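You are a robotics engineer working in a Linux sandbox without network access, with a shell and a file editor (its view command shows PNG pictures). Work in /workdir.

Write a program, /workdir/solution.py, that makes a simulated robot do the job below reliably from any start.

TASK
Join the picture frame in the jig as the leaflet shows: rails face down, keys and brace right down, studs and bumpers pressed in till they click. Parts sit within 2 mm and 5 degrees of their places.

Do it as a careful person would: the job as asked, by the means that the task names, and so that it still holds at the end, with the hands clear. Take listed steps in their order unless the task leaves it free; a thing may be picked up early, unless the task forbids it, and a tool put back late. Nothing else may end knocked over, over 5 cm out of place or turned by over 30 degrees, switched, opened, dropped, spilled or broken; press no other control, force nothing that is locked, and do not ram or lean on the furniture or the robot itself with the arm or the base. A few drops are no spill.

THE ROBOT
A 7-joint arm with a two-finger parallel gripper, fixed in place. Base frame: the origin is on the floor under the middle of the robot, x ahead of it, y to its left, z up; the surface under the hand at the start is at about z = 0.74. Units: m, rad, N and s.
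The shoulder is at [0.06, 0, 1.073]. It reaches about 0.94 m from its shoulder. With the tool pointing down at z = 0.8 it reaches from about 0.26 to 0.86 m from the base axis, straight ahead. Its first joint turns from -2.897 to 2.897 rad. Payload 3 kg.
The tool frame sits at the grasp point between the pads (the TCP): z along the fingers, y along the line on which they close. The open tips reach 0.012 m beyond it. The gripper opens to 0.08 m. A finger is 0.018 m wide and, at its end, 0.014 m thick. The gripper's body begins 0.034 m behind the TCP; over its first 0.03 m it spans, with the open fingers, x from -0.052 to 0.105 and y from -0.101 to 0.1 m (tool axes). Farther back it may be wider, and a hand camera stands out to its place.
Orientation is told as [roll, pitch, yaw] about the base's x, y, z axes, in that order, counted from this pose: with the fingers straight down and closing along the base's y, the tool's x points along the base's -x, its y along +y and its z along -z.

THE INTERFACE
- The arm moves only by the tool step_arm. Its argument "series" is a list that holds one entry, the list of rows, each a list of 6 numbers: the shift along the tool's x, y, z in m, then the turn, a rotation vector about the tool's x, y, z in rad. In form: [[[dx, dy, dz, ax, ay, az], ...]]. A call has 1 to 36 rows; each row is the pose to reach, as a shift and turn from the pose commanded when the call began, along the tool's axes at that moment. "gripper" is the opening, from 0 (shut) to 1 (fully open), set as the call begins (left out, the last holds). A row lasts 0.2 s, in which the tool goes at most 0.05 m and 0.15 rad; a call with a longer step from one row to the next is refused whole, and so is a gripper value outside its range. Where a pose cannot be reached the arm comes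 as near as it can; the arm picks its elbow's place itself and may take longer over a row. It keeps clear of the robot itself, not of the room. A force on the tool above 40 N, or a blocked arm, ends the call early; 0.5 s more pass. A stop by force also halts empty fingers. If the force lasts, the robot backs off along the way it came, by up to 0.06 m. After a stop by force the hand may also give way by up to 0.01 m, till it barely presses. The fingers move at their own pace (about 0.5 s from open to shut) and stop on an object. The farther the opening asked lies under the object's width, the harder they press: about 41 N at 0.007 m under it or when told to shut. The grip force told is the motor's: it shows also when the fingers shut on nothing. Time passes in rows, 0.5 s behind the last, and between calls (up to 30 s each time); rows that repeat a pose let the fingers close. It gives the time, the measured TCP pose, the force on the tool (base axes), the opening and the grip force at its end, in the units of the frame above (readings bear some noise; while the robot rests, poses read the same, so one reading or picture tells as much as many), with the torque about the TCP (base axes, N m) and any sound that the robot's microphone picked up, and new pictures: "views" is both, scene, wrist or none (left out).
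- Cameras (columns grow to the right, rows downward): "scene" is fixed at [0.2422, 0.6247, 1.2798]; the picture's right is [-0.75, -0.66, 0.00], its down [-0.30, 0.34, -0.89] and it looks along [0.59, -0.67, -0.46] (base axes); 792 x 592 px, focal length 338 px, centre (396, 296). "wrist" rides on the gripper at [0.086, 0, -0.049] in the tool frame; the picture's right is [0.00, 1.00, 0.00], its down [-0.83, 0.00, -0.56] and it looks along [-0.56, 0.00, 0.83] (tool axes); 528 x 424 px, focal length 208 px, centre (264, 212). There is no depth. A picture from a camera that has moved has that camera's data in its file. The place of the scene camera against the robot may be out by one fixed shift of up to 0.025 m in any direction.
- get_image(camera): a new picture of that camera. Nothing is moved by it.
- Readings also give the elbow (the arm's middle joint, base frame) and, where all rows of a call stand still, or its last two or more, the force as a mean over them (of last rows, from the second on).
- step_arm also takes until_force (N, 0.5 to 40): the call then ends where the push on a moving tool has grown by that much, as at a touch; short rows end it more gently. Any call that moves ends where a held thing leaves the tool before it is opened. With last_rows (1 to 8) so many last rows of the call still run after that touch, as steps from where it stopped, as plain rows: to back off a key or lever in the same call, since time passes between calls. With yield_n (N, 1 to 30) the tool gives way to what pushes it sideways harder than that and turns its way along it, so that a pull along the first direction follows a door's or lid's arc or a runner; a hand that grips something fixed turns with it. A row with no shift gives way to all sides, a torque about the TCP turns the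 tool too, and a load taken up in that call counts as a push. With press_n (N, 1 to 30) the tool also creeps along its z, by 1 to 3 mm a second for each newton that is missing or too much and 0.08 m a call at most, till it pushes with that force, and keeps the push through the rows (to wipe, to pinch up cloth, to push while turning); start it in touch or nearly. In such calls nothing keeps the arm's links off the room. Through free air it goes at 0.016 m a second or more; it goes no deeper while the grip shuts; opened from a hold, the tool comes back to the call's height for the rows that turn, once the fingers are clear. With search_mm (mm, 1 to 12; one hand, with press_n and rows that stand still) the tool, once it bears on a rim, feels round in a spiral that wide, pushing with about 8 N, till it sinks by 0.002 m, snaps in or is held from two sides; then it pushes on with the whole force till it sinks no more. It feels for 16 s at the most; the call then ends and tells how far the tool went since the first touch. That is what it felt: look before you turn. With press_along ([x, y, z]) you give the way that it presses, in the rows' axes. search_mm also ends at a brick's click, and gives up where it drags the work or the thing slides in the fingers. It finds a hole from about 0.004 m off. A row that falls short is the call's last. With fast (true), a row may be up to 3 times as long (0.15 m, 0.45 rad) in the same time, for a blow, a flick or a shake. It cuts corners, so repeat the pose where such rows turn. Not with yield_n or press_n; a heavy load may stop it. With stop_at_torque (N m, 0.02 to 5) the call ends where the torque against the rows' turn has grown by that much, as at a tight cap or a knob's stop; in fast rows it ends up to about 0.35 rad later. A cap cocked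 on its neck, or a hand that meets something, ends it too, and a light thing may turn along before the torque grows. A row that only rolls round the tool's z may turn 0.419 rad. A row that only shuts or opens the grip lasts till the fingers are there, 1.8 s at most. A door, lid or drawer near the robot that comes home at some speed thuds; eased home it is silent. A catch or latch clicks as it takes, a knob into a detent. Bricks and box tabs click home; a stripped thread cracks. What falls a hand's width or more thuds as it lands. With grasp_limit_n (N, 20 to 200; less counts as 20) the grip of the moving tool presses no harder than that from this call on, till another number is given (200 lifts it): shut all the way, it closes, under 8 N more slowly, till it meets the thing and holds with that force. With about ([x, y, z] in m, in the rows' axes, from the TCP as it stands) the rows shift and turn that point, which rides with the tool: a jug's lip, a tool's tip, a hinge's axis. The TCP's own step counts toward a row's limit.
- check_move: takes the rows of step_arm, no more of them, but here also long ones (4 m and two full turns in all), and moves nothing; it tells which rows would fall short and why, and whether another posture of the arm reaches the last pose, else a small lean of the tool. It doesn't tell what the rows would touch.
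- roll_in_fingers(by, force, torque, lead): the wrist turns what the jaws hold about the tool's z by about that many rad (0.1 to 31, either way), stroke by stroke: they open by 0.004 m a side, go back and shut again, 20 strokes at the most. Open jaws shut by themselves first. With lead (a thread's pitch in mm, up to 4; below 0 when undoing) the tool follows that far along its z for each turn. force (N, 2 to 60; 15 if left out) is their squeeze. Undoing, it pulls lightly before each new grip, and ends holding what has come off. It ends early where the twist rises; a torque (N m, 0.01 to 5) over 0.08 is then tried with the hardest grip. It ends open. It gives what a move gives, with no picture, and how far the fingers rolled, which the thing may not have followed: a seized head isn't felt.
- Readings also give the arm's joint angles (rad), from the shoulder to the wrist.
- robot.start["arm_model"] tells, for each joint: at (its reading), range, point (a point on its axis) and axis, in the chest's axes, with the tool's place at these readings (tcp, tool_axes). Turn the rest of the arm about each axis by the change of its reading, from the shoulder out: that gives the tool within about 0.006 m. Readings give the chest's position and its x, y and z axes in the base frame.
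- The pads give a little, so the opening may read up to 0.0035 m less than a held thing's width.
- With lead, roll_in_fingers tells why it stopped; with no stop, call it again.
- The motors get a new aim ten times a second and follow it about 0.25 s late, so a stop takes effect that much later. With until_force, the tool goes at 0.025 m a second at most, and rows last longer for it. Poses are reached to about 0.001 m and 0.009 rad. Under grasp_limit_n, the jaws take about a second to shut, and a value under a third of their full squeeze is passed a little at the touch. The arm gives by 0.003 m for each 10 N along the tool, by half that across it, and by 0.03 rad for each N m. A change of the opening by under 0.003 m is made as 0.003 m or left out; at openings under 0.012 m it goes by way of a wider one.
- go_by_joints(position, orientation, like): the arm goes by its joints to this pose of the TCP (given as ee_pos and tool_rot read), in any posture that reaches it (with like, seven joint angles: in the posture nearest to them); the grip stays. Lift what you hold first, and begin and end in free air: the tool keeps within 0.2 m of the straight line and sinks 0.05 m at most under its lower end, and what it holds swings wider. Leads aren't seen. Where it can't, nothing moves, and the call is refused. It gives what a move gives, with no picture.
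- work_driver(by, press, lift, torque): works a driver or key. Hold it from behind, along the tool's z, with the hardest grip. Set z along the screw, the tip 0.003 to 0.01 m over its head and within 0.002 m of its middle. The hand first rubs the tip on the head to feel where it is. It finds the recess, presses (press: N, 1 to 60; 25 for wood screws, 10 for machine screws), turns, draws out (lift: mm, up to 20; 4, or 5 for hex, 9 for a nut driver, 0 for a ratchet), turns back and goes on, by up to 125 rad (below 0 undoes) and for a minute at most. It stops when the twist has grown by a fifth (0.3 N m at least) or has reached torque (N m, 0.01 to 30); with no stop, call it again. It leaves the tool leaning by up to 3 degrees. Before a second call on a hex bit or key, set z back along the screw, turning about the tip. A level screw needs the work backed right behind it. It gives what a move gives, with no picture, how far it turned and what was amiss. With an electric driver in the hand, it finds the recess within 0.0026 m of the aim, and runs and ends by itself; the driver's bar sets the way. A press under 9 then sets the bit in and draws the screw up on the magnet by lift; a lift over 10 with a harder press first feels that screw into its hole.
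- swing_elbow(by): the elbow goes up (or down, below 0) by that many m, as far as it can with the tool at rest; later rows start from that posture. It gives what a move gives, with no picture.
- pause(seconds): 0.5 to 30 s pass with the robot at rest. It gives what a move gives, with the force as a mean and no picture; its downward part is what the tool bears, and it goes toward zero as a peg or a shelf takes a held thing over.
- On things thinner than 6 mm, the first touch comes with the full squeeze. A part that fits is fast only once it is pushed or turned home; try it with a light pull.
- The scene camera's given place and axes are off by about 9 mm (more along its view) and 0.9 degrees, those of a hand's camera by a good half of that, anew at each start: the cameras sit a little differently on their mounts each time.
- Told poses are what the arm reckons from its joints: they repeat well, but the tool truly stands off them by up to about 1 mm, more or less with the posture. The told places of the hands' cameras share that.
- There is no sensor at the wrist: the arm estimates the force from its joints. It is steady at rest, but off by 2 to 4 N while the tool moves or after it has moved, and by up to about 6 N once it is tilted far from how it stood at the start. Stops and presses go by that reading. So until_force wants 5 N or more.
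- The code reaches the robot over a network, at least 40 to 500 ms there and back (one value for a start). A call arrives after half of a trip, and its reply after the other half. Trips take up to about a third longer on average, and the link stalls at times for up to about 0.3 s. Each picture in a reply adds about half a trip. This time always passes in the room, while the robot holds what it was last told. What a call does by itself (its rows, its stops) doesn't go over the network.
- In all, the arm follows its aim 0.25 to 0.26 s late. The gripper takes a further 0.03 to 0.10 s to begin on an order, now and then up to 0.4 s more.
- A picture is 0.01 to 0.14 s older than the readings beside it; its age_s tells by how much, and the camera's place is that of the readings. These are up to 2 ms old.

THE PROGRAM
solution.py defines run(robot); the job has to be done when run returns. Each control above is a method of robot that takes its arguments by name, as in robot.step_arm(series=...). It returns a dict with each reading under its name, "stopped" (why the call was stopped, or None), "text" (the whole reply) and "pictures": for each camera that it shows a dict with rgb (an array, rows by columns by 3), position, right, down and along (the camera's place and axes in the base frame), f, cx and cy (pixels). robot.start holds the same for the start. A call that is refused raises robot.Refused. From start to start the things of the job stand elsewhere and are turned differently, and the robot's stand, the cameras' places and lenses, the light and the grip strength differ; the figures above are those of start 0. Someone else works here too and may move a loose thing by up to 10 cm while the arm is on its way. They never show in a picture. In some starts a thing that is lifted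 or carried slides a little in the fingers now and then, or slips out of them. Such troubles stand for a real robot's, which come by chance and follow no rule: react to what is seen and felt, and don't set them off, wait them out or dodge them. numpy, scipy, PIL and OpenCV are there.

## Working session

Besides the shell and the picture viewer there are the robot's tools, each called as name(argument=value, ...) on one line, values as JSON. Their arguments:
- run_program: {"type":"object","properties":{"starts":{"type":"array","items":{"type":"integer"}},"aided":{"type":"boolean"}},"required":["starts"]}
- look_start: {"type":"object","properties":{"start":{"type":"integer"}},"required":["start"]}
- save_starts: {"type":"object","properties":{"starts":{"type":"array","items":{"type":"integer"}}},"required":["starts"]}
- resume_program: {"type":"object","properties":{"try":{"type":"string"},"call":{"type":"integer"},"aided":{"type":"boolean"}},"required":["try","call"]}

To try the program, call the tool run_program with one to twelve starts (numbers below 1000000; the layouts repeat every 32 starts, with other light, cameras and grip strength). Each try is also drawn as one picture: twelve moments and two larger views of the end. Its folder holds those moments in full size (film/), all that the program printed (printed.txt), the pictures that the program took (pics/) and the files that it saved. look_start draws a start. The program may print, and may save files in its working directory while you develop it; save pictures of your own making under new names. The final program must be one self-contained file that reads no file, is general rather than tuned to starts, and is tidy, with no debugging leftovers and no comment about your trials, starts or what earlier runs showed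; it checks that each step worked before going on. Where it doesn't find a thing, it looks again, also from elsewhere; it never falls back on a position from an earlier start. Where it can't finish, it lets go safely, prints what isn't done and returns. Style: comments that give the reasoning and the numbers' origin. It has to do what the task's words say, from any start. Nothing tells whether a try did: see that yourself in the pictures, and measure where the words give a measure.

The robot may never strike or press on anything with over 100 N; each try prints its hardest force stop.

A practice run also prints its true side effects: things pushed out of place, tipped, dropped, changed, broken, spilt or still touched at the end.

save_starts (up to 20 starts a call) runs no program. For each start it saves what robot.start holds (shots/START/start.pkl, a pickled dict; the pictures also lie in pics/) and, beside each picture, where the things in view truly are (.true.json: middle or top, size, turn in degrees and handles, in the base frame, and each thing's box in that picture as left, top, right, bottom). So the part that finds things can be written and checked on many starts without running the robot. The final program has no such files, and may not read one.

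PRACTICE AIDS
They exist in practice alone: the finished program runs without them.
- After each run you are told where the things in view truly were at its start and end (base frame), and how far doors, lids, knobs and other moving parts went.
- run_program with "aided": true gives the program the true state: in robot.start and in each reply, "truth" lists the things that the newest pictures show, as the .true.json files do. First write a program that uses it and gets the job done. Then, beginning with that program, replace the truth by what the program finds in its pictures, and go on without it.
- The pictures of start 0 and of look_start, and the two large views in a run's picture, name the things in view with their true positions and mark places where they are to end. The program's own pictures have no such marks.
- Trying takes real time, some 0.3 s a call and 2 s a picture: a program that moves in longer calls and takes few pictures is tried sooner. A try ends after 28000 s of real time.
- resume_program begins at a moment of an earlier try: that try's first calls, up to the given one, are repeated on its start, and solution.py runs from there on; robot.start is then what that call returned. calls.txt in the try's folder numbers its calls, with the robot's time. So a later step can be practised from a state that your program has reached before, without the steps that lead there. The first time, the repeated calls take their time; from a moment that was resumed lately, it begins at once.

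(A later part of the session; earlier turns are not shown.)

```bash
cd /workdir && cat src/d_jig.py src/e_find.py
```

```text
# ---------------------------------------------------------------- finding the jig

class Stuck(Exception):
    """The job can't go on."""


def spot_jig(view, z):
    """The likeliest pose of the jig in a view, and its score.

    The camera may sit a centimetre off along its view, which is like another height.
    """
    return max((match_corners(view, z, dz) for dz in (-14, -7, 0, 7, 14)), key=lambda m: m[0])


def match_corners(view, z, dz):
    area, cell = (-500, -1000, 1100, 1000), 4.0
    red, valid = view.from_above(view.colour("red"), area, z + dz + CORNER_Z, cell)
    rows, columns = np.nonzero(red > 0.5)
    if len(rows) < 20:
        return 0.0, None
    r0, c0 = max(rows.min() - 60, 0), max(columns.min() - 60, 0)
    part = np.s_[r0:rows.max() + 60, c0:columns.max() + 60]
    score, angle = match_outline(red[part], valid[part], [c.prisms[0][0] for c in CORNERS],
                                 cell, np.radians(np.arange(0, 180, 3)), 16)
    row, column = np.unravel_index(score.argmax(), score.shape)
    x, y = area[0] + cell * (column + c0), area[1] + cell * (row + r0)
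    # The jig looks the same from both sides; the leaflet's reader stands where the robot does.
    yaw = angle[row, column]
    return score.max(), flat(x, y, z, yaw if np.sin(np.arctan2(y, x) - yaw) > 0 else yaw + PI)


def find_jig(arm):
    """Sets the working frame on the jig, to a few mm."""
    z = 740 - TABLE_Z
    scene = arm.robot.start["pictures"]["scene"]
    guesses = [spot_jig(view, z) for view in (arm.view(), View(scene, camera_pose(scene)))]
    spots = [T[:2, 3] for score, T in sorted(guesses, key=lambda g: -g[0]) if score > 0.15]
    spots += [640 * np.array([np.cos(a), np.sin(a)]) for a in (0, 0.7, -0.7, 1.4, -1.4)]
    for _ in range(10):
        if not spots:
            break
        spot = spots.pop(0)
        bearing = arm.bearing(spot)
        x, y = spot - 110 * np.array([np.cos(bearing), np.sin(bearing)])
        arm.travel(arm.camera_at(x, y, z + 290, bearing), z + 200, look=True, opening=80)
        score, T = spot_jig(arm.view(), z)
        note("jig", [g[0] for g in guesses], score)  #D
        if score > 0.2 and np.hypot(*(T[:2, 3] - spot)) > 80:
            spots.insert(0, T[:2, 3])
        elif score > 0.4:
            arm.base = inv(T)
            return
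    raise Stuck("the jig is not to be seen")


def calibrate(arm):
    """Finds the jig's exact pose and the camera's true seat from views of the red corners.

    Turning the hand between views shows the camera's sideways error, tilting it the rest.
    """
    views = []
    for x, y, z, yaw, tilt in ((0, -90, 235, 0, 0), (0, -20, 165, 0, 0.45), (-50, -60, 125, -0.8, 0),
                               (-120, -60, 110, -1.3, 0), (-50, -110, 110, 0.4, -0.2),
                               (50, -110, 110, -0.4, 0), (120, -60, 110, 1.3, 0), (50, -20, 150, 1.3, 0.4)):
        arm.travel(arm.camera_at(x, y, z, PI / 2 + yaw, tilt), 75, look=True)
        views.append(arm.view())
    return solve_calibration(arm, views)


def solve_calibration(arm, views):
    told = [view.camera @ inv(arm.mount_error) for view in views]
    # Unknowns: the camera's shift and turn on its mount, the jig's shift and turn, and how far
    # blur makes red spread beyond an outline.
    spread = np.array([6, 6, 6, 0.015, 0.015, 0.015, 20, 20, 10, 0.003, 0.003, 0.1, 0.3])
    x = np.zeros(13)

    def set_cameras(x):
        for view, camera in zip(views, told):
            view.camera = inv(untwist(x[6:])) @ camera @ untwist(x)

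    for count, reach in ((1, 8), (1, 4), (2, 8), (2, 4), (99, 16), (99, 10), (99, 5), (99, 3), (99, 2), (99, 1.5)):
        set_cameras(x)
        seen = []
        for view in views[:count]:
            for corner in CORNERS:
                index = view.visible_edges(corner, np.eye(4), True)
                # The inner faces are bevelled, and while the fit is coarse only outlines
                # against the background can be told from their neighbours.
                outer = (np.abs(corner.points[index, :2]) > (120, 90)).any(1)
                end = (np.abs(corner.points[index, :2]) < (75.5, 45.5)).any(1)
                hidden = ((view.eye - corner.points[index]) * corner.other[index]).sum(1) < 0
                keep = (outer | end) & (hidden | (reach < 2.5))
                if keep.any():
                    points = corner.points[index[keep]]
                    uv, normal, weight = view.find_edges(points, corner.tangents[index[keep]], reach)
                    out = view.project(points + corner.other[index[keep]]) - view.project(points)
                    normal *= np.sign((out * normal).sum(1, keepdims=True))
                    if reach > 2.5:
                        red = [cv2.remap(view.colour("red"), np.float32(uv + k * normal)[None], None,
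                                         cv2.INTER_LINEAR)[0] for k in (-2, 2)]
                        weight *= red[0] > red[1] + 0.3
                    seen.append((view, points, uv, normal, hidden[keep], weight))
        if not seen:
            return False

        def misfit(x):
            set_cameras(x)
            return np.concatenate([((view.project(points) - uv) * normal).sum(1) + x[12] * hidden
                                   for view, points, uv, normal, hidden, _ in seen])

        weight = np.concatenate([s[-1] for s in seen])
        x = settle(misfit, weight, x, np.zeros(13), spread, reach / 3)
    found = np.mean((np.abs(misfit(x)) < 1) & (weight > 0.2))
    arm.mount_error = untwist(x)
    arm.base = inv(untwist(x[6:])) @ arm.base
    plate = np.array([(px, py, PLATE_Z) for px in range(-60, 61, 10) for py in range(-40, 41, 10)])
    u, v = np.int32(views[0].project(plate)).T
    grey = np.median(views[0].rgb[v, u], 0)
    arm.grey = grey / grey[1]
    note("calib", x[:3], np.degrees(x[3:6]), "jig", twist(inv(arm.base))[:3], np.degrees(twist(inv(arm.base))[3:]), "bias", x[12], "found", found, len(weight), "rms", 1.48 * np.median(np.abs(misfit(x))), "grey", grey)  #D
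    return found > 0.6


# ---------------------------------------------------------------- finding the parts

WORK_AREA = (-680, -420, 620, 420)


class Part:
    def __init__(self, name, T, score=1.0):
        self.name, self.shape, self.pose, self.score = name, SHAPES[name], T, score

    @property
    def middle(self):
        return apply(self.pose, self.shape.middle)


class Relief:
    """Height map of the fixed things and of some parts, a cell a millimetre."""

    def __init__(self, parts):
        x0, y0, x1, y1 = WORK_AREA
        self.origin = np.array([x0, y0])
        self.top = np.full((y1 - y0, x1 - x0), TABLE_Z, np.float32)
        self._grown = {}
        for shape in [BOARD, PLATE, BLOCKS] + CORNERS:
            self._add(shape, np.eye(4))
        for part in parts:
            self._add(part.shape, part.pose)

    def _add(self, shape, T):
        for k, corners in enumerate(shape.corners):
            corners = apply(T, corners) - (*self.origin, 0)
            left, top = np.maximum(np.int32(corners[:, :2].min(0)) - 1, 0)
            right, bottom = np.maximum(np.int32(corners[:, :2].max(0)) + 3, 0)
            window = self.top[top:bottom, left:right]
            if not window.size:
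                continue
            covered = shape.paint(np.zeros(window.shape, np.uint8), k, corners[:, :2] - (left, top))
            x, y, height = corners[corners[:, 2].argmax()]
            if abs(T[2, 2]) > 0.8:
                v, u = np.indices(window.shape)
                height = np.minimum(height, height - ((u + left - x) * T[0, 2]
                                                      + (v + top - y) * T[1, 2]) / T[2, 2])
            np.maximum(window, height, out=window, where=covered > 0, casting="unsafe")

    def height(self, points, margin=0):
        """The greatest height within `margin` of each point."""
        if margin not in self._grown:
            brush = cv2.getStructuringElement(cv2.MORPH_ELLIPSE, (2 * margin + 1,) * 2)
            self._grown[margin] = cv2.dilate(self.top, brush)
        cells = np.clip(np.rint(points[..., :2] - self.origin), 0, np.array(self.top.shape[::-1]) - 1)
        return self._grown[margin][np.int32(cells[..., 1]), np.int32(cells[..., 0])]

    def clears(self, points, margin, gap):
        return np.all(self.height(points, margin) < points[:, 2] - gap)

    def room(self, tool, opening):
        """How many mm the fingers have to spare sideways; 0 if any of the hand would touch."""
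        body = apply(tool, HAND_BODY)
        if not self.clears(body, 5, 2) or near_leaflet(body, 0):
            return 0
        finger = FINGER + (0, opening / 2, 0)
        fingers = apply(tool, np.vstack([finger, finger * (1, -1, 1)]))
        return next((margin for margin in (5, 3, 2, 1) if self.clears(fingers, margin, 0.8)), 0)

    def lay(self, shape, T, off_centre=0.0):
        """The pose in which a bar comes to rest if it is let down level: its weight lowest."""
        grid = np.array(list(itertools.product(*(
            np.linspace(a + 1, b - 1, n) for a, b, n in zip(shape.low, shape.high, (58, 7, 4))))))
        points = apply(T, grid[shape.contains(grid)])
        middle = apply(T, shape.middle + (off_centre, 0, 0))
        under = apply(T, shape.vertices)[:, 2].min()
        lift = self.height(points) - under
        low = points[:, 2] < under + 1.5
        arms = np.c_[np.ones(len(points)), points[:, :2] - middle[:2]]
        z, gx, gy = optimize.linprog([1, 0, 0], -arms[low], -lift[low],
                                     bounds=[(None, None), (-0.3, 0.3), (-0.3, 0.3)]).x
        return pose(*middle + z * UP, (gy, -gx, 0)) @ pose(*-middle) @ T


def near_leaflet(points, margin):
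    x, y, z = points.T
    face = np.minimum(TABLE_Z + (y + margin / 5 - LEAFLET_Y) * LEAFLET_SLOPE, LEAFLET_Z)
    return np.any((np.abs(x) < LEAFLET_X + 5 + margin) & (z < face + 5))


def resting(name, x, y, z, yaw, attitude):
    """Pose of a part, turned by `attitude` from its proper way up, on level ground at z."""
    shape = SHAPES[name]
    T = flat(x, y, 0, yaw) @ attitude @ pose(*-shape.middle)
    return raised(T, z - apply(T, shape.vertices)[:, 2].min())


UPRIGHT, LYING, ON_SIDE, UPSIDE_DOWN = np.eye(4), pitched(-PI / 2), pose(turn=(PI / 2, 0, 0)), pitched(PI)


def shifts_within(reach, step, axes=((1, 0, 0), (0, 1, 0))):
    steps = np.arange(-int(reach / step), int(reach / step) + 1) * step
    return np.array(list(itertools.product(steps, steps))) @ np.array(axes, float)


def best_fit(guesses, views, reach, count=4):
    """The likeliest among (name, pose) guesses, each tried within `reach` and then refined."""
    scale = np.mean([view.eye[2] / view.f for view in views])
    shifts, tried = shifts_within(reach, max(2 * scale, reach / 8)), []
    for name, T in guesses:
        scores = likeness(name, T, views, shifts, blur=2.2)
        tried.append((scores.max(), name, pose(*shifts[scores.argmax()]) @ T))
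    parts = []
    for _, name, T in sorted(tried, key=lambda t: -t[0])[:count]:
        T = refine(name, T, views)
        parts.append(Part(name, T, likeness(name, T, views)[0]))
    note("  fit", [(p.name[:3], round(p.score, 2), round(p.pose[2, 2], 1)) for p in parts])  #D
    return max(parts, key=lambda part: part.score)


def refine(name, T, views):
    """A resting part's pose is free on the ground; its height and lean are nearly known."""
    upward = np.abs(T[2, :3]) > 0.7
    leaning = np.abs(T[2, :3]).max() < 0.9995
    shift = np.where(upward, 2.0 if leaning else 0.5, 3.0)
    turn = np.where(upward, 0.15, 0.04 if leaning else 0.004)
    if SHAPES[name].round:
        turn[2] = 1e-4
    return fit_edges(SHAPES[name], T, views, np.r_[shift, turn], (4, 2.5, 1.5, 1.5), False)[0]


def locate_bar(names, x, y, yaw, views, relief, reach):
    """A rail or the brace about there, either way round."""
    name, guesses = names[0], []
    for turn in (0, PI)[:1 if name == "brace" else 2]:
        level = resting(name, x, y, 0, yaw + turn, UPRIGHT)
        # Over an edge a bar may have tipped either way.
        lays = [relief.lay(SHAPES[name], level, off) for off in (-reach, reach)]
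        for T in lays[:1 if np.allclose(*lays, atol=0.01) else 2]:
            guesses += [(name, T @ flat(0, 0, 0, a)) for a in np.arange(-2, 3) * reach / 400]
    part = best_fit(guesses, views, reach)
    if len(names) > 1:
        part.name = "bottom rail" if has_holes(part.pose, views) else "plain rail"
        part.shape = SHAPES[part.name]
    return part


def has_holes(T, views):
    """Whether a long rail shows dark spots where the bottom rail has its holes."""
    darkness = []
    for view, hole in itertools.product(views, SHAPES["bottom rail"].holes):
        points = apply(T, np.c_[np.vstack([circle(1.5, 8), circle(8, 8)]) + hole, np.zeros(16)])
        if view.sees(points).all():
            u, v = np.int32(view.project(points) + 0.5).T
            light = view.tints()[2][v, u]
            darkness.append(np.median(light[8:]) - light[:8].mean())
    note("  holes", np.array(darkness))  #D
    return len(darkness) > 0 and np.mean(darkness) > 0.2


def locate_small(names, x, y, views, relief, reach):
    """A key, stud or bumper about there, whichever way up."""
    guesses = []
    around = relief.height(shifts_within(reach, reach / 2) + (x, y, 0))
    for name, z in itertools.product(names, np.unique(np.round(around))):
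        if name == "key":
            ways = [(a, yaw) for a in (UPRIGHT, ON_SIDE, LYING) for yaw in np.arange(12) * PI / 12]
        else:
            ways = [(UPRIGHT, 0), (UPSIDE_DOWN, 0)] + [(LYING, yaw) for yaw in np.arange(20) * PI / 10]
        guesses += [(name, resting(name, x, y, z, yaw, attitude)) for attitude, yaw in ways]
    for name, hole in itertools.product(set(names) - {"key"}, HOLDER_HOLES):
        if np.hypot(x - hole[0], y - hole[1]) < reach + 4:
            guesses.append((name, resting(name, *hole, HOLDER_Z - 9, 0, UPRIGHT)))
    return best_fit(guesses, views, reach, 6)


def seen_from_above(views, images, z, cell, known):
    """The mean of the views' images on a plane, without what the known things cover.

    Steep views count most, since they show things of any height at their true place.
    """
    x, y = np.meshgrid(np.arange(WORK_AREA[0], WORK_AREA[2], cell),
                       np.arange(WORK_AREA[1], WORK_AREA[3], cell))
    total, weight = 0, 0
    for view, image in zip(views, images):
        hidden = sum(np.float32(view.silhouette(*thing)) for thing in known) + np.zeros(image.shape)
        cv2.fillConvexPoly(hidden, cv2.convexHull(np.int32(view.project(LEAFLET).clip(-1e4, 1e4))), 1)
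        hidden = np.float32(cv2.dilate(hidden, np.ones((3, 3))) > 0)
        laid, valid = view.from_above(image, WORK_AREA, z, cell)
        valid *= 1 - view.from_above(hidden, WORK_AREA, z, cell)[0]
        slant = np.hypot(x - view.eye[0], y - view.eye[1]) / view.eye[2]
        valid = valid * (slant < 1.5) / (1 + slant ** 2) ** 3
        total, weight = total + laid * valid, weight + valid
    return np.float32(total / (weight + 1e-6)), np.float32(weight > 0.01)


def peaks(score, cell, least, spacing, count):
    """Places (x, y, row, column) of the highest separate maxima of a map of the work area."""
    score, found = score.copy(), []
    while len(found) < count and score.max() > least:
        row, column = np.unravel_index(score.argmax(), score.shape)
        found.append((WORK_AREA[0] + cell * column, WORK_AREA[1] + cell * row, row, column))
        cv2.circle(score, (int(column), int(row)), int(spacing / cell), -1, -1)
    return found


def nearest_views(views, x, y, count=3):
    point = np.array([[x, y, 10.0]])
    seeing = [view for view in views if view.sees(point, 10)[0]] or views
    return sorted(seeing, key=lambda view: np.linalg.norm(view.eye - point))[:count]


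def find_parts(views, wanted, known):
    """Looks for the wanted parts (names, with repeats) in views from high up."""
    wanted, found = list(wanted), []

    def covered():
        return [(part.shape, part.pose) for part in known + found]

    def accept(part, least):
        note("found", part.name, part.middle, np.degrees(heading(part.pose)), "up %.2f" % part.pose[2, 2], part.score, part.score > least)  #D
        if part.score > least and part.name in wanted:
            wanted.remove(part.name)
            found.append(part)
            return True
        return False

    # Longest first, as a short outline would also match a piece of a longer part.
    for names in (("plain rail", "bottom rail"), ("short rail",), ("brace",)):
        for _ in range(sum(name in names for name in wanted)):
            wood, valid = seen_from_above(views, [view.colour("wood") for view in views], 16, 3.0,
                                          covered() + [(BLOCKS, np.eye(4))])
            score, angle = match_outline(wood, valid, [SHAPES[names[0]].prisms[0][0]], 3.0,
                                         np.radians(np.arange(0, 180 if "brace" in names else 360, 4)), 9)
            for x, y, row, column in peaks(score, 3.0, 0.2, 25, 4):
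                if accept(locate_bar(names, x, y, angle[row, column], nearest_views(views, x, y),
                                     Relief(known + found), 10), 0.4):
                    break
    relief = Relief(known + found)
    for names in (("key", "stud"), ("bumper",)):
        if not any(name in wanted for name in names):
            continue
        images = [view.bright_spots() if "bumper" in names else view.colour("yellow") for view in views]
        spots = cv2.GaussianBlur(seen_from_above(views, images, 12, 2.0, covered())[0], (0, 0), 2.5)
        spots -= cv2.GaussianBlur(spots, (0, 0), 8)
        for x, y, row, column in peaks(spots, 2.0, 0.08, 20, 10):
            if any(name in wanted for name in names):
                note("  spot", x, y, spots[row, column])  #D
                part = locate_small(names, x, y, nearest_views(views, x, y, 2), relief, 9)
                # Glinting brass shows no clean edges from afar, unlike the matt keys.
                if part.name == "key" and part.score < 0.5:
                    part = Part("stud", resting("stud", x, y, relief.height(part.middle), 0, UPRIGHT), 0.2)
                accept(part, 0.1 if part.name == "stud" else 0.45)
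    return found
```

```bash
cd /workdir && cat src/f_plan.py src/dev.py off.py
```

```text
# ---------------------------------------------------------------- choosing a hold

class Seat:
    """Where a part belongs.  It is let go `proud` mm above that, and then pressed home."""

    def __init__(self, name, T, proud):
        self.name, self.pose, self.proud, self.part = name, T, proud, None

    @property
    def entry(self):
        return raised(self.pose, self.proud)


def all_seats():
    """The seats in the leaflet's order; the rail with two holes lies toward the reader."""
    return ([Seat("bottom rail", flat(0, -71.5, FRAME_Z, 0), 0),
             Seat("plain rail", flat(0, 71.5, FRAME_Z, PI), 0)]
            + [Seat("short rail", flat(101.5 * side, 0, FRAME_Z, side * PI / 2), 0) for side in (-1, 1)]
            + [Seat("key", flat(99 * sx, 69 * sy, FRAME_Z, -sx * sy * PI / 4), 8) for sx, sy in CORNER_SIGNS]
            + [Seat("brace", flat(0, 0, FRAME_Z, PI / 2), 8)]
            + [Seat("stud", flat(101.5 * side, 0, FRAME_Z + 16, 0), 4) for side in (-1, 1)]
            + [Seat("bumper", flat(62 * side, -71.5, FRAME_Z + 11.6, 0), 4) for side in (-1, 1)])


def symmetries(name):
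    if SHAPES[name].round:
        return [flat(0, 0, 0, k * PI / 12) for k in range(24)]
    if "rail" in name:
        return [np.eye(4)]
    return [over @ flat(0, 0, 0, turn) for turn in (0, PI)
            for over in (np.eye(4), pose(z=-14, turn=(PI, 0, 0)))]


class Hold:
    """A pose of the tool for taking a part, with the opening on the way down.  One that is not
    `sure` may turn the part as the fingers close, and serves only to lay it elsewhere."""

    def __init__(self, part, tool, width, cost, sure):
        self.tool, self.width, self.cost, self.sure, self.opening = tool, width, cost, sure, None
        self.held = inv(tool) @ part.pose


def tip_drop(tilt):
    """How far the fingers' lowest corner lies under the TCP."""
    return TIP * np.cos(tilt) + 9 * abs(np.sin(tilt))


def bar_holds(part):
    """Across a rail or the brace; off-centre, tilted or rolled only for room or reach."""
    brace, half = part.name == "brace", part.shape.high[0]
    width = 22 if brace else 27
    # The brace is held shallow so that it can enter its pockets while held.
    grips = [(6.5, 0, 0), (11, 0, 0.5)] if brace else [(11, 0, 0)]
    grips += [(min(11, -part.shape.low[2] - 1.3 - (width / 2 + 18) * np.sin(roll)), side * roll, 4 + 15 * roll)
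              for roll in (0.14, 0.2, 0.26) for side in (-1, 1)]
    for offset in np.arange(-60, 61, 10):
        # The pads stay clear of the mitres and of the pocket in the middle of a long rail.
        if abs(offset) > half - (30 if brace else 40) or (half > 100 and abs(offset) < 16):
            continue
        for yaw, tilt, (depth, roll, extra) in itertools.product((0, PI), (0, 0.25, -0.25, 0.5, -0.45, 0.7), grips):
            if not roll or abs(tilt) < 0.3:
                tool = pose(offset, 0, -depth, (roll, 0, 0)) @ hand(0, 0, tip_drop(tilt), yaw, tilt)
                yield Hold(part, part.pose @ tool, width, abs(offset) / 40 + 5 * abs(tilt) + extra, not roll)


def small_holds(part, ground):
    """Holds on a key, stud or bumper.  One that lies is taken with the hand tilted by about
    45 degrees, so that tilting the other way brings it upright."""
    T, shape = part.pose, part.shape
    points, axis = apply(T, shape.vertices), T[:3, 2]
    standing, low = abs(axis[2]) > 0.7, max(points[:, 2].min(), ground) + 1.5
    # Each way of closing the fingers, and whether it leaves the part's pose in them certain.
    if standing and shape.round:
        ways = [(k * PI / 12, True) for k in range(12)]
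        low = max(low, points[:, 2].max() - 9) if axis[2] > 0 else low
    elif standing:
        ways = [(heading(T) + turn, turn == 0) for turn in (0, 0.3, -0.3, PI / 2)]
        low = points[:, 2].max() - 6.5
    else:
        across = np.arctan2(axis[1], axis[0]) + PI / 2
        ways = [(across + turn, turn == 0) for turn in np.arange(12) * PI / 12]
    for (way, sure), flip in itertools.product(ways, (-PI / 2, PI / 2)):
        closing, along = (np.array([np.cos(a), np.sin(a)]) for a in (way, way + flip))
        span = points[:, :2] @ closing
        grips = [(tilt, 0) for tilt in (0, 0.35, -0.35, -0.52, 0.6, 0.79, 0.87)]
        for tilt, offset in (grips if sure else grips[:3]) + [(0, d) for d in (3, -3, 6, -6)]:
            aim = part.middle
            if shape.round and not standing and abs(closing @ axis[:2]) < 0.7:
                # With a tilt it is held near its top, so that the pin stands out beyond the pads.
                aim = apply(T, (0, 0, -2 if abs(tilt) > 0.5 else -7))
            tool = hand(0, 0, low + tip_drop(tilt), way + flip, tilt)
            tool[:2, 3] = ((span.max() + span.min()) / 2 * closing + (aim[:2] @ along + offset) * along
                           - 3.3 * tool[:2, 2])
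            cost = abs(offset) / 3 + abs(tilt) * (0.5 if sure and axis[2] < 0.7 else 6)
            if not sure:
                cost += 1 + np.ptp(span) / 10 + 3 * abs(np.sin(2 * (way - ways[0][0])))
            yield Hold(part, tool, np.ptp(span), cost, sure and not offset)


class Planner:
    """Finds poses of the hand that touch nothing and that the arm reaches."""

    def __init__(self, arm, others):
        self.arm, self.others, self.relief = arm, others, Relief(others)

    def strain(self, tool):
        """A cost for poses that are near the arm's limits or near the leaflet, which may shift."""
        return (3 * ramp(self.arm.stretch(tool), STRETCH - 16, STRETCH)
                + 0.15 * abs(self.arm.wrist_yaw(tool) - 0.3)
                + 1.5 * near_leaflet(apply(tool, HAND_BODY), 100))

    def picks(self, part):
        """The holds for which there is room, the best first."""
        relief, found = Relief(self.others + [part]), []
        ground = min(self.relief.height(part.middle), part.middle[2] - 5)
        for hold in bar_holds(part) if part.shape.high[0] > 50 else small_holds(part, ground):
            if self.arm.stretch(hold.tool) > STRETCH or not self.relief.room(hold.tool, hold.width + 1):
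                continue
            room, play = max((relief.room(hold.tool, hold.width + 2 * play), play) for play in (2, 3, 4.5, 7))
            if room:
                hold.opening = hold.width + 2 * play
                hold.cost += 4 / room + self.strain(hold.tool)
                found.append(hold)
        return sorted(found, key=lambda hold: hold.cost)

    def delivery(self, name, held, width, target):
        """The best (cost, symmetry) for bringing a held part to a target, or None."""
        options = []
        for symmetry in symmetries(name):
            tool = target @ symmetry @ inv(held)
            if tool[2, 2] < -0.48 and abs(tool[2, 1]) < 0.15:
                room = self.relief.room(tool, width + 6)
                if room:
                    # Tilted toward the robot or sideways, the wrist stays well bent.
                    bearing = self.arm.bearing(tool[:3, 3])
                    outward = tool[:2, 2] @ (np.cos(bearing), np.sin(bearing))
                    cost = 2 / room + self.strain(tool) + 3 * max(outward, 0) + 2 * (1 + tool[2, 2])
                    options.append((cost, tool, symmetry))
        for cost, tool, symmetry in sorted(options, key=lambda option: option[0]):
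            if self.arm.reaches(tool):
                return cost, symmetry
        return None

    def direct(self, part, seat):
        """The best hold with which a part can go straight to its seat, or None."""
        best, least = None, np.inf
        for hold in self.picks(part):
            if hold.cost > least:
                break
            way = hold.sure and self.delivery(part.name, hold.held, hold.width, seat.entry)
            if way and hold.cost + way[0] < least and self.arm.reaches(hold.tool):
                best, least = hold, hold.cost + way[0]
        return best

    def settled_tilt(self, name, held):
        """The hand's tilt at which a held part is nearest to how it should be laid down, and
        how far off that is: studs and bumpers lying, the rest flat."""
        def off(tilt):
            upright = abs((hand(0, 0, 0, 0, tilt) @ held)[2, 2])
            return np.arcsin(min(upright, 1)) if SHAPES[name].round else np.arccos(min(upright, 1))

        tilt = min(np.arange(-0.52, 0.88, 0.02), key=off)
        return tilt, off(tilt)

    def rest_stop(self, name, held, width, seat, near):
        """A pose of the tool for laying a held part on free board, from where it can go on."""
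        tilt, shape = self.settled_tilt(name, held)[0], SHAPES[name]
        spots = [(side * x, y) for side in (-1, 1) for x in (200, 250, 300, 350) for y in (-20, 30, 80)]
        spots += [(x, -230) for x in (-250, -150, 0, 150, 250)]
        for x, y in sorted(spots, key=lambda s: np.hypot(s[0] - near[0], s[1] - near[1]) + 300 * (s[1] < -99)):
            ground = self.relief.height(np.array([x, y]))
            if ground > 0 or self.relief.height(np.array([x, y]), 28) > ground:
                continue
            for yaw in sorted(np.arange(8) * PI / 4, key=lambda a: abs(wrap(a - PI / 2))):
                tool = hand(0, 0, 0, yaw, tilt)
                points = apply(tool @ held, shape.vertices)
                z = ground + max(0.3 - points[:, 2].min(), 1.5 + tip_drop(tilt))
                tool[:3, 3] = *((x, y) - apply(tool @ held, shape.middle)[:2]), z
                T = tool @ held
                if shape.round:
                    laid = resting(name, x, y, ground, np.arctan2(-T[1, 2], -T[0, 2]), LYING)
                else:
                    laid = resting(name, x, y, ground, heading(T), UPRIGHT)
                under = self.relief.height(apply(laid, shape.points), 5)
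                if (np.all(under == ground) and self.relief.room(tool, width + 14) >= 3
                        and self.arm.reaches(tool) and self.direct(Part(name, laid), seat)):
                    return tool, laid
        return None

    def indirect(self, part, seat):
        """The best hold for first laying a part down elsewhere or another way up, or None."""
        holds = self.picks(part)
        for hold in holds:
            hold.cost += 6 * self.settled_tilt(part.name, hold.held)[1]
        for hold in sorted(holds, key=lambda hold: hold.cost):
            if self.arm.reaches(hold.tool):
                return hold
        return None


# ---- development harness
import pickle as _pickle, time as _time, traceback as _tb
STD = {'stopped','text','time_s','ee_pos','tool_rot','contact_force','ft_torque','grip_width','gripper_force','joint angles','elbow',"joints allow a turn about the tool's z of",'chest position','chest axes','pictures','truth','mean force'}
_LOG = []
_F = [None]
def _fmt(a):
    if isinstance(a, np.ndarray): return np.array2string(a, precision=2, suppress_small=True, max_line_width=300, separator=' ')
    if isinstance(a, (float, np.floating)): return '%.2f' % a
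    if isinstance(a, list): return '[' + ' '.join(_fmt(b) for b in a) + ']'
    return str(a)
def note(*a):
    s = '#%d ' % len(_LOG) + ' '.join(_fmt(x) for x in a)
    if _F[0]: _F[0].write(s + '\n'); _F[0].flush()
    else: print(s)
class _Rec:
    def __init__(s, r):
        s._r = r; s.start = r.start; s.Refused = r.Refused
    def __getattr__(s, n):
        f = getattr(s._r, n)
        def g(**k):
            r = f(**k); d = dict(r)
            d['pictures'] = {c: {**p, 'rgb': cv2.imencode('.png', p['rgb'])[1]} for c, p in (r.get('pictures') or {}).items()}
            _LOG.append((n, k, d)); return r
        return g
def save_state(job):
    a = job.arm; _pickle.dump((a.base, a.mount_error, a.told_mount, a.grey, []), open('state.pkl', 'wb'))
def checkpoint(job):
    pass
_run = run
def run(robot):
    _F[0] = open('notes.txt', 'w'); t = _time.process_time()
    try: _run(_Rec(robot))
    except Exception: note(_tb.format_exc()); print(_tb.format_exc()[-600:])
    finally:
        note('cpu', _time.process_time() - t)
        _pickle.dump((dict(robot.start), _LOG), open('log.pkl', 'wb'))
"""offline helpers"""
import pickle, glob, sys, time
exec(open('/workdir/solution.py').read())
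class Fake:
    def __init__(s, start): s.start = start
def decode(r):
    r = dict(r); r['pictures'] = {c: {**p, 'rgb': cv2.imdecode(p['rgb'], 1)} for c, p in r['pictures'].items()}
    return r
def load(run):
    s, L = pickle.load(open(f'/workdir/runs/{run}/log.pkl', 'rb'))[:2]
    st = pickle.load(open(f'/workdir/runs/{run}/state.pkl', 'rb'))
    if 'arm_model' not in s: raise SystemExit('no model')
    arm = Arm(Fake(s)); arm.base, arm.mount_error, arm.told_mount, arm.grey = st[:4]
    def view(n):
        arm.reply = decode(L[n - 1][2]); return arm.view()
    return arm, L, st, view
def truth(arm, L, upto=None):
    out = {}
    for _, _, r in L[:upto]:
        for t in r.get('truth', []):
            c = apply(arm.base, 1e3 * np.array(t['centre']))
            out[(t['name'], tuple(np.round(c / 5)))] = (t['name'], c, np.radians(t['yaw']) + heading(arm.base), t['tilt'])
    return list(out.values())
RUNS = ['008_start1', '008_start6', '010_start2', '010_start7', '010_start11', '010_start12', '010_start21']
def bgr(v): return np.ascontiguousarray(np.uint8(v.rgb[..., ::-1]))
```

```bash
cd /workdir && cat src/g_job.py
```

```text
# ---------------------------------------------------------------- the job

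# Camera places (x, y) from which the board and the table around it are seen.
SURVEY = [(300, 40), (300, -150), (200, -260), (-200, -260), (-330, -140), (-330, 20)]
WIDE_SURVEY = [(0, -40), (450, -60), (450, -260), (0, -330), (-480, -260), (-480, -40), (170, 60), (-170, 60)]


class Mishap(Exception):
    """A step went wrong in a way that calls for a new look and another try."""


class Job:
    def __init__(self, robot):
        self.arm = Arm(robot)
        self.seats = all_seats()
        self.loose = []

    # ------------------------------------------------------------ moving about

    def things(self, but=None):
        return [part for part in self.loose + [seat.part for seat in self.seats]
                if part and part is not but]

    def go(self, goal, but=None, **options):
        """Up, across and down, no higher than it takes to pass over everything."""
        arm, relief = self.arm, Relief(self.things(but))
        finger = FINGER[::3] + (0, max(arm.opening, options.get("opening", 0)) / 2, 0)
        points = np.vstack([HAND_BODY, finger, finger * (1, -1, 1)])
        if arm.load:
            points = np.vstack([points, apply(arm.load[1], arm.load[0].points)])
        here = arm.tool
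        for height in range(int(min(here[2, 3], goal[2, 3])), 240, 6):
            ends = [raised(T, max(height - T[2, 3], 0)) for T in (here, goal)]
            sweep = np.vstack([apply(T, points) for T in ends[:1] + arm.line(*ends, 8.0, 0.06)])
            if relief.clears(sweep, 5, 6) and not near_leaflet(sweep, 0):
                break
        way = [T for T, end in zip(ends, (here, goal)) if T[2, 3] > end[2, 3] + 1]
        if not arm.move(*way, goal, **options):
            self.check_load()
            raise Mishap("the arm was stopped on its way: " + arm.stopped)
        if np.linalg.norm((arm.tool - goal)[:3, 3]) > 6:
            raise Mishap("the arm fell short")

    def look_down(self, point, height, yaw, **options):
        """A view from `height` above a point, with the hand's camera just short of it."""
        x, y = point[:2] - 8 * np.array([np.cos(yaw), np.sin(yaw)])
        self.go(self.arm.camera_at(x, y, point[2] + height, yaw), look=True, **options)
        return self.arm.view()

    def feel(self, goal, force, step=2.0):
        """Goes slowly toward a pose till the push grows by `force`.  Returns how far is left."""
        self.arm.move(goal, step=step, until_force=force)
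        self.check_load()
        return np.linalg.norm((self.arm.tool - goal)[:3, 3])

    def check_load(self):
        arm = self.arm
        if arm.load and ("left the tool" in arm.stopped or arm.opening < 4):
            raise Mishap("the part slipped out of the fingers")

    def rise(self):
        """Goes up clear of everything, empty-handed, and sets the elbow right."""
        arm = self.arm
        arm.move(raised(arm.tool, max(90 - arm.tool[2, 3], 1)))
        x, y = arm.tool[:2, 3]
        if arm.elbow_astray():
            self.go(hand(np.clip(x, -300, 300), np.clip(y, -60, 0), 150, arm.bearing((x, y))))
            arm.raise_elbow()

    # ------------------------------------------------------------ finding

    def missing(self):
        names = [seat.name for seat in self.seats if not seat.part]
        for part in self.loose:
            if part.name in names:
                names.remove(part.name)
        return names

    def survey(self, places):
        views = []
        for x, y in places:
            self.go(self.arm.camera_at(x, y, 270, PI / 2, 0.25), look=True, opening=80)
            views.append(self.arm.view())
        self.loose += find_parts(views, self.missing(), self.things())

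    def search(self, name, near):
        """Looks for a lost part, first round where it was."""
        x, y = near[0], min(near[1], 90)
        for places in ([(x, y - 110), (x, y)], SURVEY, WIDE_SURVEY):
            if not any(part.name == name for part in self.loose):
                self.survey(places)

    def relocate(self, part, views, reach):
        """Corrects a loose part's pose from close views; one that is gone is forgotten."""
        relief, (x, y, _) = Relief(self.things(part)), part.middle
        if part.shape.high[0] > 50:
            names = ("plain rail", "bottom rail") if part.shape.high[0] > 100 else (part.name,)
            seen = locate_bar(names, x, y, heading(part.pose), views, relief, reach)
        else:
            seen = locate_small(("bumper",) if part.name == "bumper" else ("key", "stud"), x, y, views, relief, reach)
        note("relocate", part.name, part.middle, "->", seen.name, seen.middle, np.degrees(heading(seen.pose)), "up %.3f" % seen.pose[2, 2], seen.score)  #D
        if seen.score < (0.3 if seen.name == "stud" else 0.45):
            self.loose.remove(part)
            raise Mishap(f"the {part.name} is not where it was")
        name = part.name
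        vars(part).update(vars(seen))
        if seen.name != name:
            raise Mishap(f"what looked like a {name} is a {seen.name}")

    # ------------------------------------------------------------ taking and holding

    def choose_hold(self, part, seat):
        planner = Planner(self.arm, self.things(part))
        hold = planner.direct(part, seat)
        direct, hold = hold is not None, hold or planner.indirect(part, seat)
        if hold is None:
            raise Mishap(f"there is no room or reach for taking the {part.name}")
        note("hold", part.name, "direct" if direct else "indirect", twist(hold.held)[:3], "yaw", np.degrees(self.arm.wrist_yaw(hold.tool)), "tilt", np.degrees(np.arcsin(hold.tool[2, 0])), "open", hold.opening, "cost", hold.cost)  #D
        return hold, direct

    def take(self, part, seat):
        """Picks a part up.  Returns whether it can go straight to the seat."""
        arm = self.arm
        hold = self.choose_hold(part, seat)[0]
        top = part.middle + UP * (apply(part.pose, part.shape.vertices)[:, 2].max() - part.middle[2])
        # Long parts are seen from higher up and from nearer their end, to get them in whole.
        yaw, half = yaw_of(hold.tool), part.shape.high[0]
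        back = 0.45 * half * (half > 50) * np.array([np.cos(yaw), np.sin(yaw), 0])
        views = [self.look_down(top - back, 150 if half > 50 else 95, yaw, opening=80)]
        self.relocate(part, views, 8)
        hold = self.choose_hold(part, seat)[0]
        # The last look is from right over the hold, so little time is left for things to change.
        self.go(raised(hold.tool, 30), look=True)
        self.relocate(part, views + [arm.view()], 3)
        hold, direct = self.choose_hold(part, seat)
        above = raised(hold.tool, top[2] + 4 + tip_drop(0.6) - hold.tool[2, 3])
        arm.move(arm.tool, opening=hold.opening)
        self.go(above, rest=1)
        if self.feel(hold.tool, 8, 2.5) > 2.5:
            arm.move(above)
            raise Mishap(f"the fingers met something beside the {part.name}")
        arm.move(arm.tool, opening=0, rest=3)
        note("grip", arm.opening, hold.width, arm.reply["gripper_force"], twist(inv(hold.tool) @ arm.tool))  #D
        if not (abs(arm.opening + 1 - hold.width) < 3 if hold.sure else 9 < arm.opening < hold.width + 2):
            self.let_go(hold.opening)
            raise Mishap(f"the fingers missed the {part.name}")
        # Closing has centred and squared the part; the rest follows from the hand's true pose.
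        off = twist(inv(arm.tool) @ hold.tool) * (1, 0, 1, 0, 1, 0)
        arm.load = part.shape, untwist(off) @ hold.held
        self.loose.remove(part)
        arm.move(raised(arm.tool, 12), step=6)
        self.check_load()
        return direct

    def let_go(self, opening):
        arm = self.arm
        arm.load = None
        arm.move(arm.tool, opening=opening, rest=3)
        arm.move(raised(arm.tool, 25), step=10)

    def check_hold(self, name, view):
        """Sees whether the held part has slid between the pads, and if so where it is now."""
        shape, held = self.arm.load
        tool = view.tool
        kept = likeness(name, tool @ held, [view], held=True)[0]
        tried = []
        shifts = shifts_within(9, 0.6, (tool[:3, 0], tool[:3, 2]))
        for turn in np.arange(-8, 9) * (0.015 if shape.high[0] > 50 else 0.06):
            T = tool @ pose(z=5) @ pitched(turn) @ pose(z=-5) @ held
            scores = likeness(name, T, [view], shifts, 2.0, held=True)
            tried.append((scores.max(), pose(*shifts[scores.argmax()]) @ T))
        T = max(tried, key=lambda t: t[0])[1]
        across = np.abs(held[1, :3]) > 0.7
        spread = np.r_[np.where(across, 0.3, 3.0), np.where(across, 0.1, 0.01)]
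        T = fit_edges(shape, T, [view], spread, (3, 2, 1.5), False, held=True)[0]
        score = likeness(name, T, [view], held=True)[0]
        change = inv(tool) @ T @ inv(held)
        note("in hand", name, "kept", kept, "new", score, (inv(tool) @ T - held)[:3, 3], np.degrees(twist(change)[3:]))  #D
        if score > kept + 0.15:
            self.arm.load = shape, inv(tool) @ T

    def lay_down(self, name, seat):
        """Lays the held part on free board, so that it can be taken the right way."""
        arm = self.arm
        stop = Planner(arm, self.things()).rest_stop(name, arm.load[1], arm.opening, seat, arm.tool[:2, 3])
        if stop is None:
            raise Mishap(f"there is no free place for the {name}")
        tool, laid = stop
        note("lay down", name, tool[:3, 3], np.degrees(arm.wrist_yaw(tool)), np.degrees(np.arcsin(tool[2, 0])))  #D
        self.go(raised(tool, 8))
        self.feel(raised(tool, -0.3), 5, 1.5)
        self.let_go(arm.opening + 14)
        self.loose.append(Part(name, laid))

    # ------------------------------------------------------------ fitting

    def aim(self, seat, target, proud):
        """The tool's pose that brings the held part `proud` mm over its place."""
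        arm = self.arm
        way = Planner(arm, self.things()).delivery(seat.name, arm.load[1], arm.opening + 1, raised(target, seat.proud))
        if way is None:
            return None
        return raised(target, proud) @ way[1] @ inv(arm.load[1])

    def measure_rails(self, view, near, radius):
        """Corrects the poses of the seated rails from their edges near a point."""
        for seat in self.seats[:4]:
            if seat.part:
                shape, T = seat.part.shape, seat.part.pose
                close = np.linalg.norm(apply(T, shape.points) - near, axis=1) < radius
                # Two mitres meet in one line, which tells nothing of either.
                x, y = np.abs(shape.points[:, 0]), shape.points[:, 1]
                close &= np.abs(x + y + 13.5 - shape.high[0]) > 0.5
                T, found, count = fit_edges(shape, T, [view], (0.8, 0.8, 0.02, 1e-4, 1e-4, 0.003), select=close)
                if count > 8:
                    note("  rail", seat.name, twist(inv(seat.pose) @ T)[:2], 1e3 * twist(inv(seat.pose) @ T)[5], found, count)  #D
                    seat.part.pose = T

    def place_of(self, seat):
        """A seat as it truly lies, from the rails that form it."""
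        rails = [rail for rail in self.seats[:4] if rail.part and np.min(np.linalg.norm(
            apply(rail.pose, rail.part.shape.points)[:, :2] - seat.pose[:2, 3], axis=1)) < 8]
        if seat.name == "brace":
            near, far = (apply(rail.part.pose, (0, 7, 0)) for rail in self.seats[:2])
            return flat(*(near + far)[:2] / 2, FRAME_Z, np.arctan2(*(far - near)[1::-1]))
        moved = [twist(inv(seat.pose) @ rail.part.pose @ inv(rail.pose) @ seat.pose) for rail in rails]
        note("  place", *[m[:2] for m in moved])  #D
        return seat.pose @ untwist(np.mean(moved, 0) * (1, 1, 0, 0, 0, 1))

    def fit_rail(self, seat):
        arm = self.arm
        self.go(self.aim(seat, seat.pose, 27), look=True)
        self.check_hold(seat.name, arm.view())
        # A short rail comes down a little outside its place, clear of the mitres, and the
        # bevel of the jig's corners guides it in.
        outside = seat.pose @ pose(y=-1.2 if seat.name == "short rail" else 0)
        self.go(self.aim(seat, outside, 27), rest=1)
        self.feel(self.aim(seat, outside, 10), 8)
        self.feel(self.aim(seat, seat.pose @ pose(y=-0.3), -1.5), 12, 1.5)
        note("rail at", twist(inv(seat.pose) @ arm.tool @ arm.load[1]), arm.reply["contact_force"])  #D
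        self.let_go(arm.opening + 8)

    def fit_inlay(self, seat):
        """A key, the brace, a stud or a bumper."""
        arm, depth = self.arm, 9 if SHAPES[seat.name].round else 14
        over = self.aim(seat, seat.pose, depth + 3)
        if seat.name != "brace":
            view = self.look_down(np.r_[seat.pose[:2, 3], FRAME_Z], 85, yaw_of(over))
            self.measure_rails(view, np.r_[seat.pose[:2, 3], FRAME_Z], 45)
        else:
            self.go(raised(over, 10), look=True)
            view = arm.view()
        self.check_hold(seat.name, view)
        target = self.place_of(seat)
        self.go(self.aim(seat, target, depth + 8))
        arm.move(self.aim(seat, target, depth + 2), step=2, rest=1)
        note("over", twist(inv(self.aim(seat, target, depth + 2)) @ arm.tool))  #D
        entry = self.aim(seat, target, seat.proud)
        left = self.feel(entry, 6, 1.0)
        note("left", left, twist(inv(entry) @ arm.tool))  #D
        if left > 2:
            down = arm.tool[2, :3] * -1
            arm.run([arm.tool] * 3, press_n=8, search_mm=2.5, press_along=down.tolist())
            note("searched", twist(inv(entry) @ arm.tool), arm.reply["text"][-400:].replace("\n", " | "))  #D
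        self.let_go(arm.opening + 6)
        self.press(seat, target)

    def press(self, seat, target):
        arm = self.arm
        for along in (-62, 62) if seat.name == "brace" else (0,):
            x, y, z = apply(target, (along, 0, 0))
            tool = hand(x, y, z + TIP, PI / 2)
            self.go(raised(tool, seat.proud + 8), opening=0)
            self.feel(raised(tool, -2), 6, 1.5)
            note("touch", arm.tool[2, 3] - tool[2, 3])  #D
            arm.run([arm.tool] * 10, press_n=25)
            note("pressed", arm.tool[2, 3] - tool[2, 3], arm.reply["contact_force"])  #D
            arm.move(raised(arm.tool, 20), step=5)

    def fill(self, seat):
        arm = self.arm
        if not any(part.name == seat.name for part in self.loose):
            self.search(seat.name, self.last)
        parts = [part for part in self.loose if part.name == seat.name]
        if not parts:
            raise Stuck(f"no {seat.name} is to be seen")
        part = min(parts, key=lambda part: apart(part.pose, seat.pose))
        self.last = part.middle
        if seat.name == "brace":
            for y in (-65, 65):
                self.measure_rails(self.look_down(np.array([0, y, FRAME_Z]), 85, PI / 2, opening=80), (0, y, FRAME_Z), 45)
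        if not self.take(part, seat):
            self.lay_down(seat.name, seat)
            return
        (self.fit_rail if "rail" in seat.name else self.fit_inlay)(seat)
        seat.part = Part(seat.name, seat.pose)
        view = self.look_down(np.r_[seat.pose[:2, 3], FRAME_Z], 100, PI / 2, opening=80)
        part = best_fit([(seat.name, seat.pose)], [view], 4)
        note("SEATED", seat.name, twist(inv(seat.pose) @ part.pose), part.score)  #D

    def work(self):
        arm = self.arm
        find_jig(arm)
        arm.raise_elbow()
        calibrate(arm)
        save_state(self)  #D
        self.survey(SURVEY)
        self.last = np.zeros(3)
        for seat in self.seats:
            for _ in range(6):
                if not seat.part:
                    try:
                        checkpoint(self)  #D
                        self.rise()
                        self.fill(seat)
                    except Mishap as mishap:
                        note("MISHAP", mishap)  #D
                        if arm.load:
                            self.last = arm.tool[:3, 3]
                            self.let_go(60)
            if not seat.part:
                raise Stuck(f"the {seat.name} would not go in")
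        self.rise()


def run(robot):
    Job(robot).work()
```

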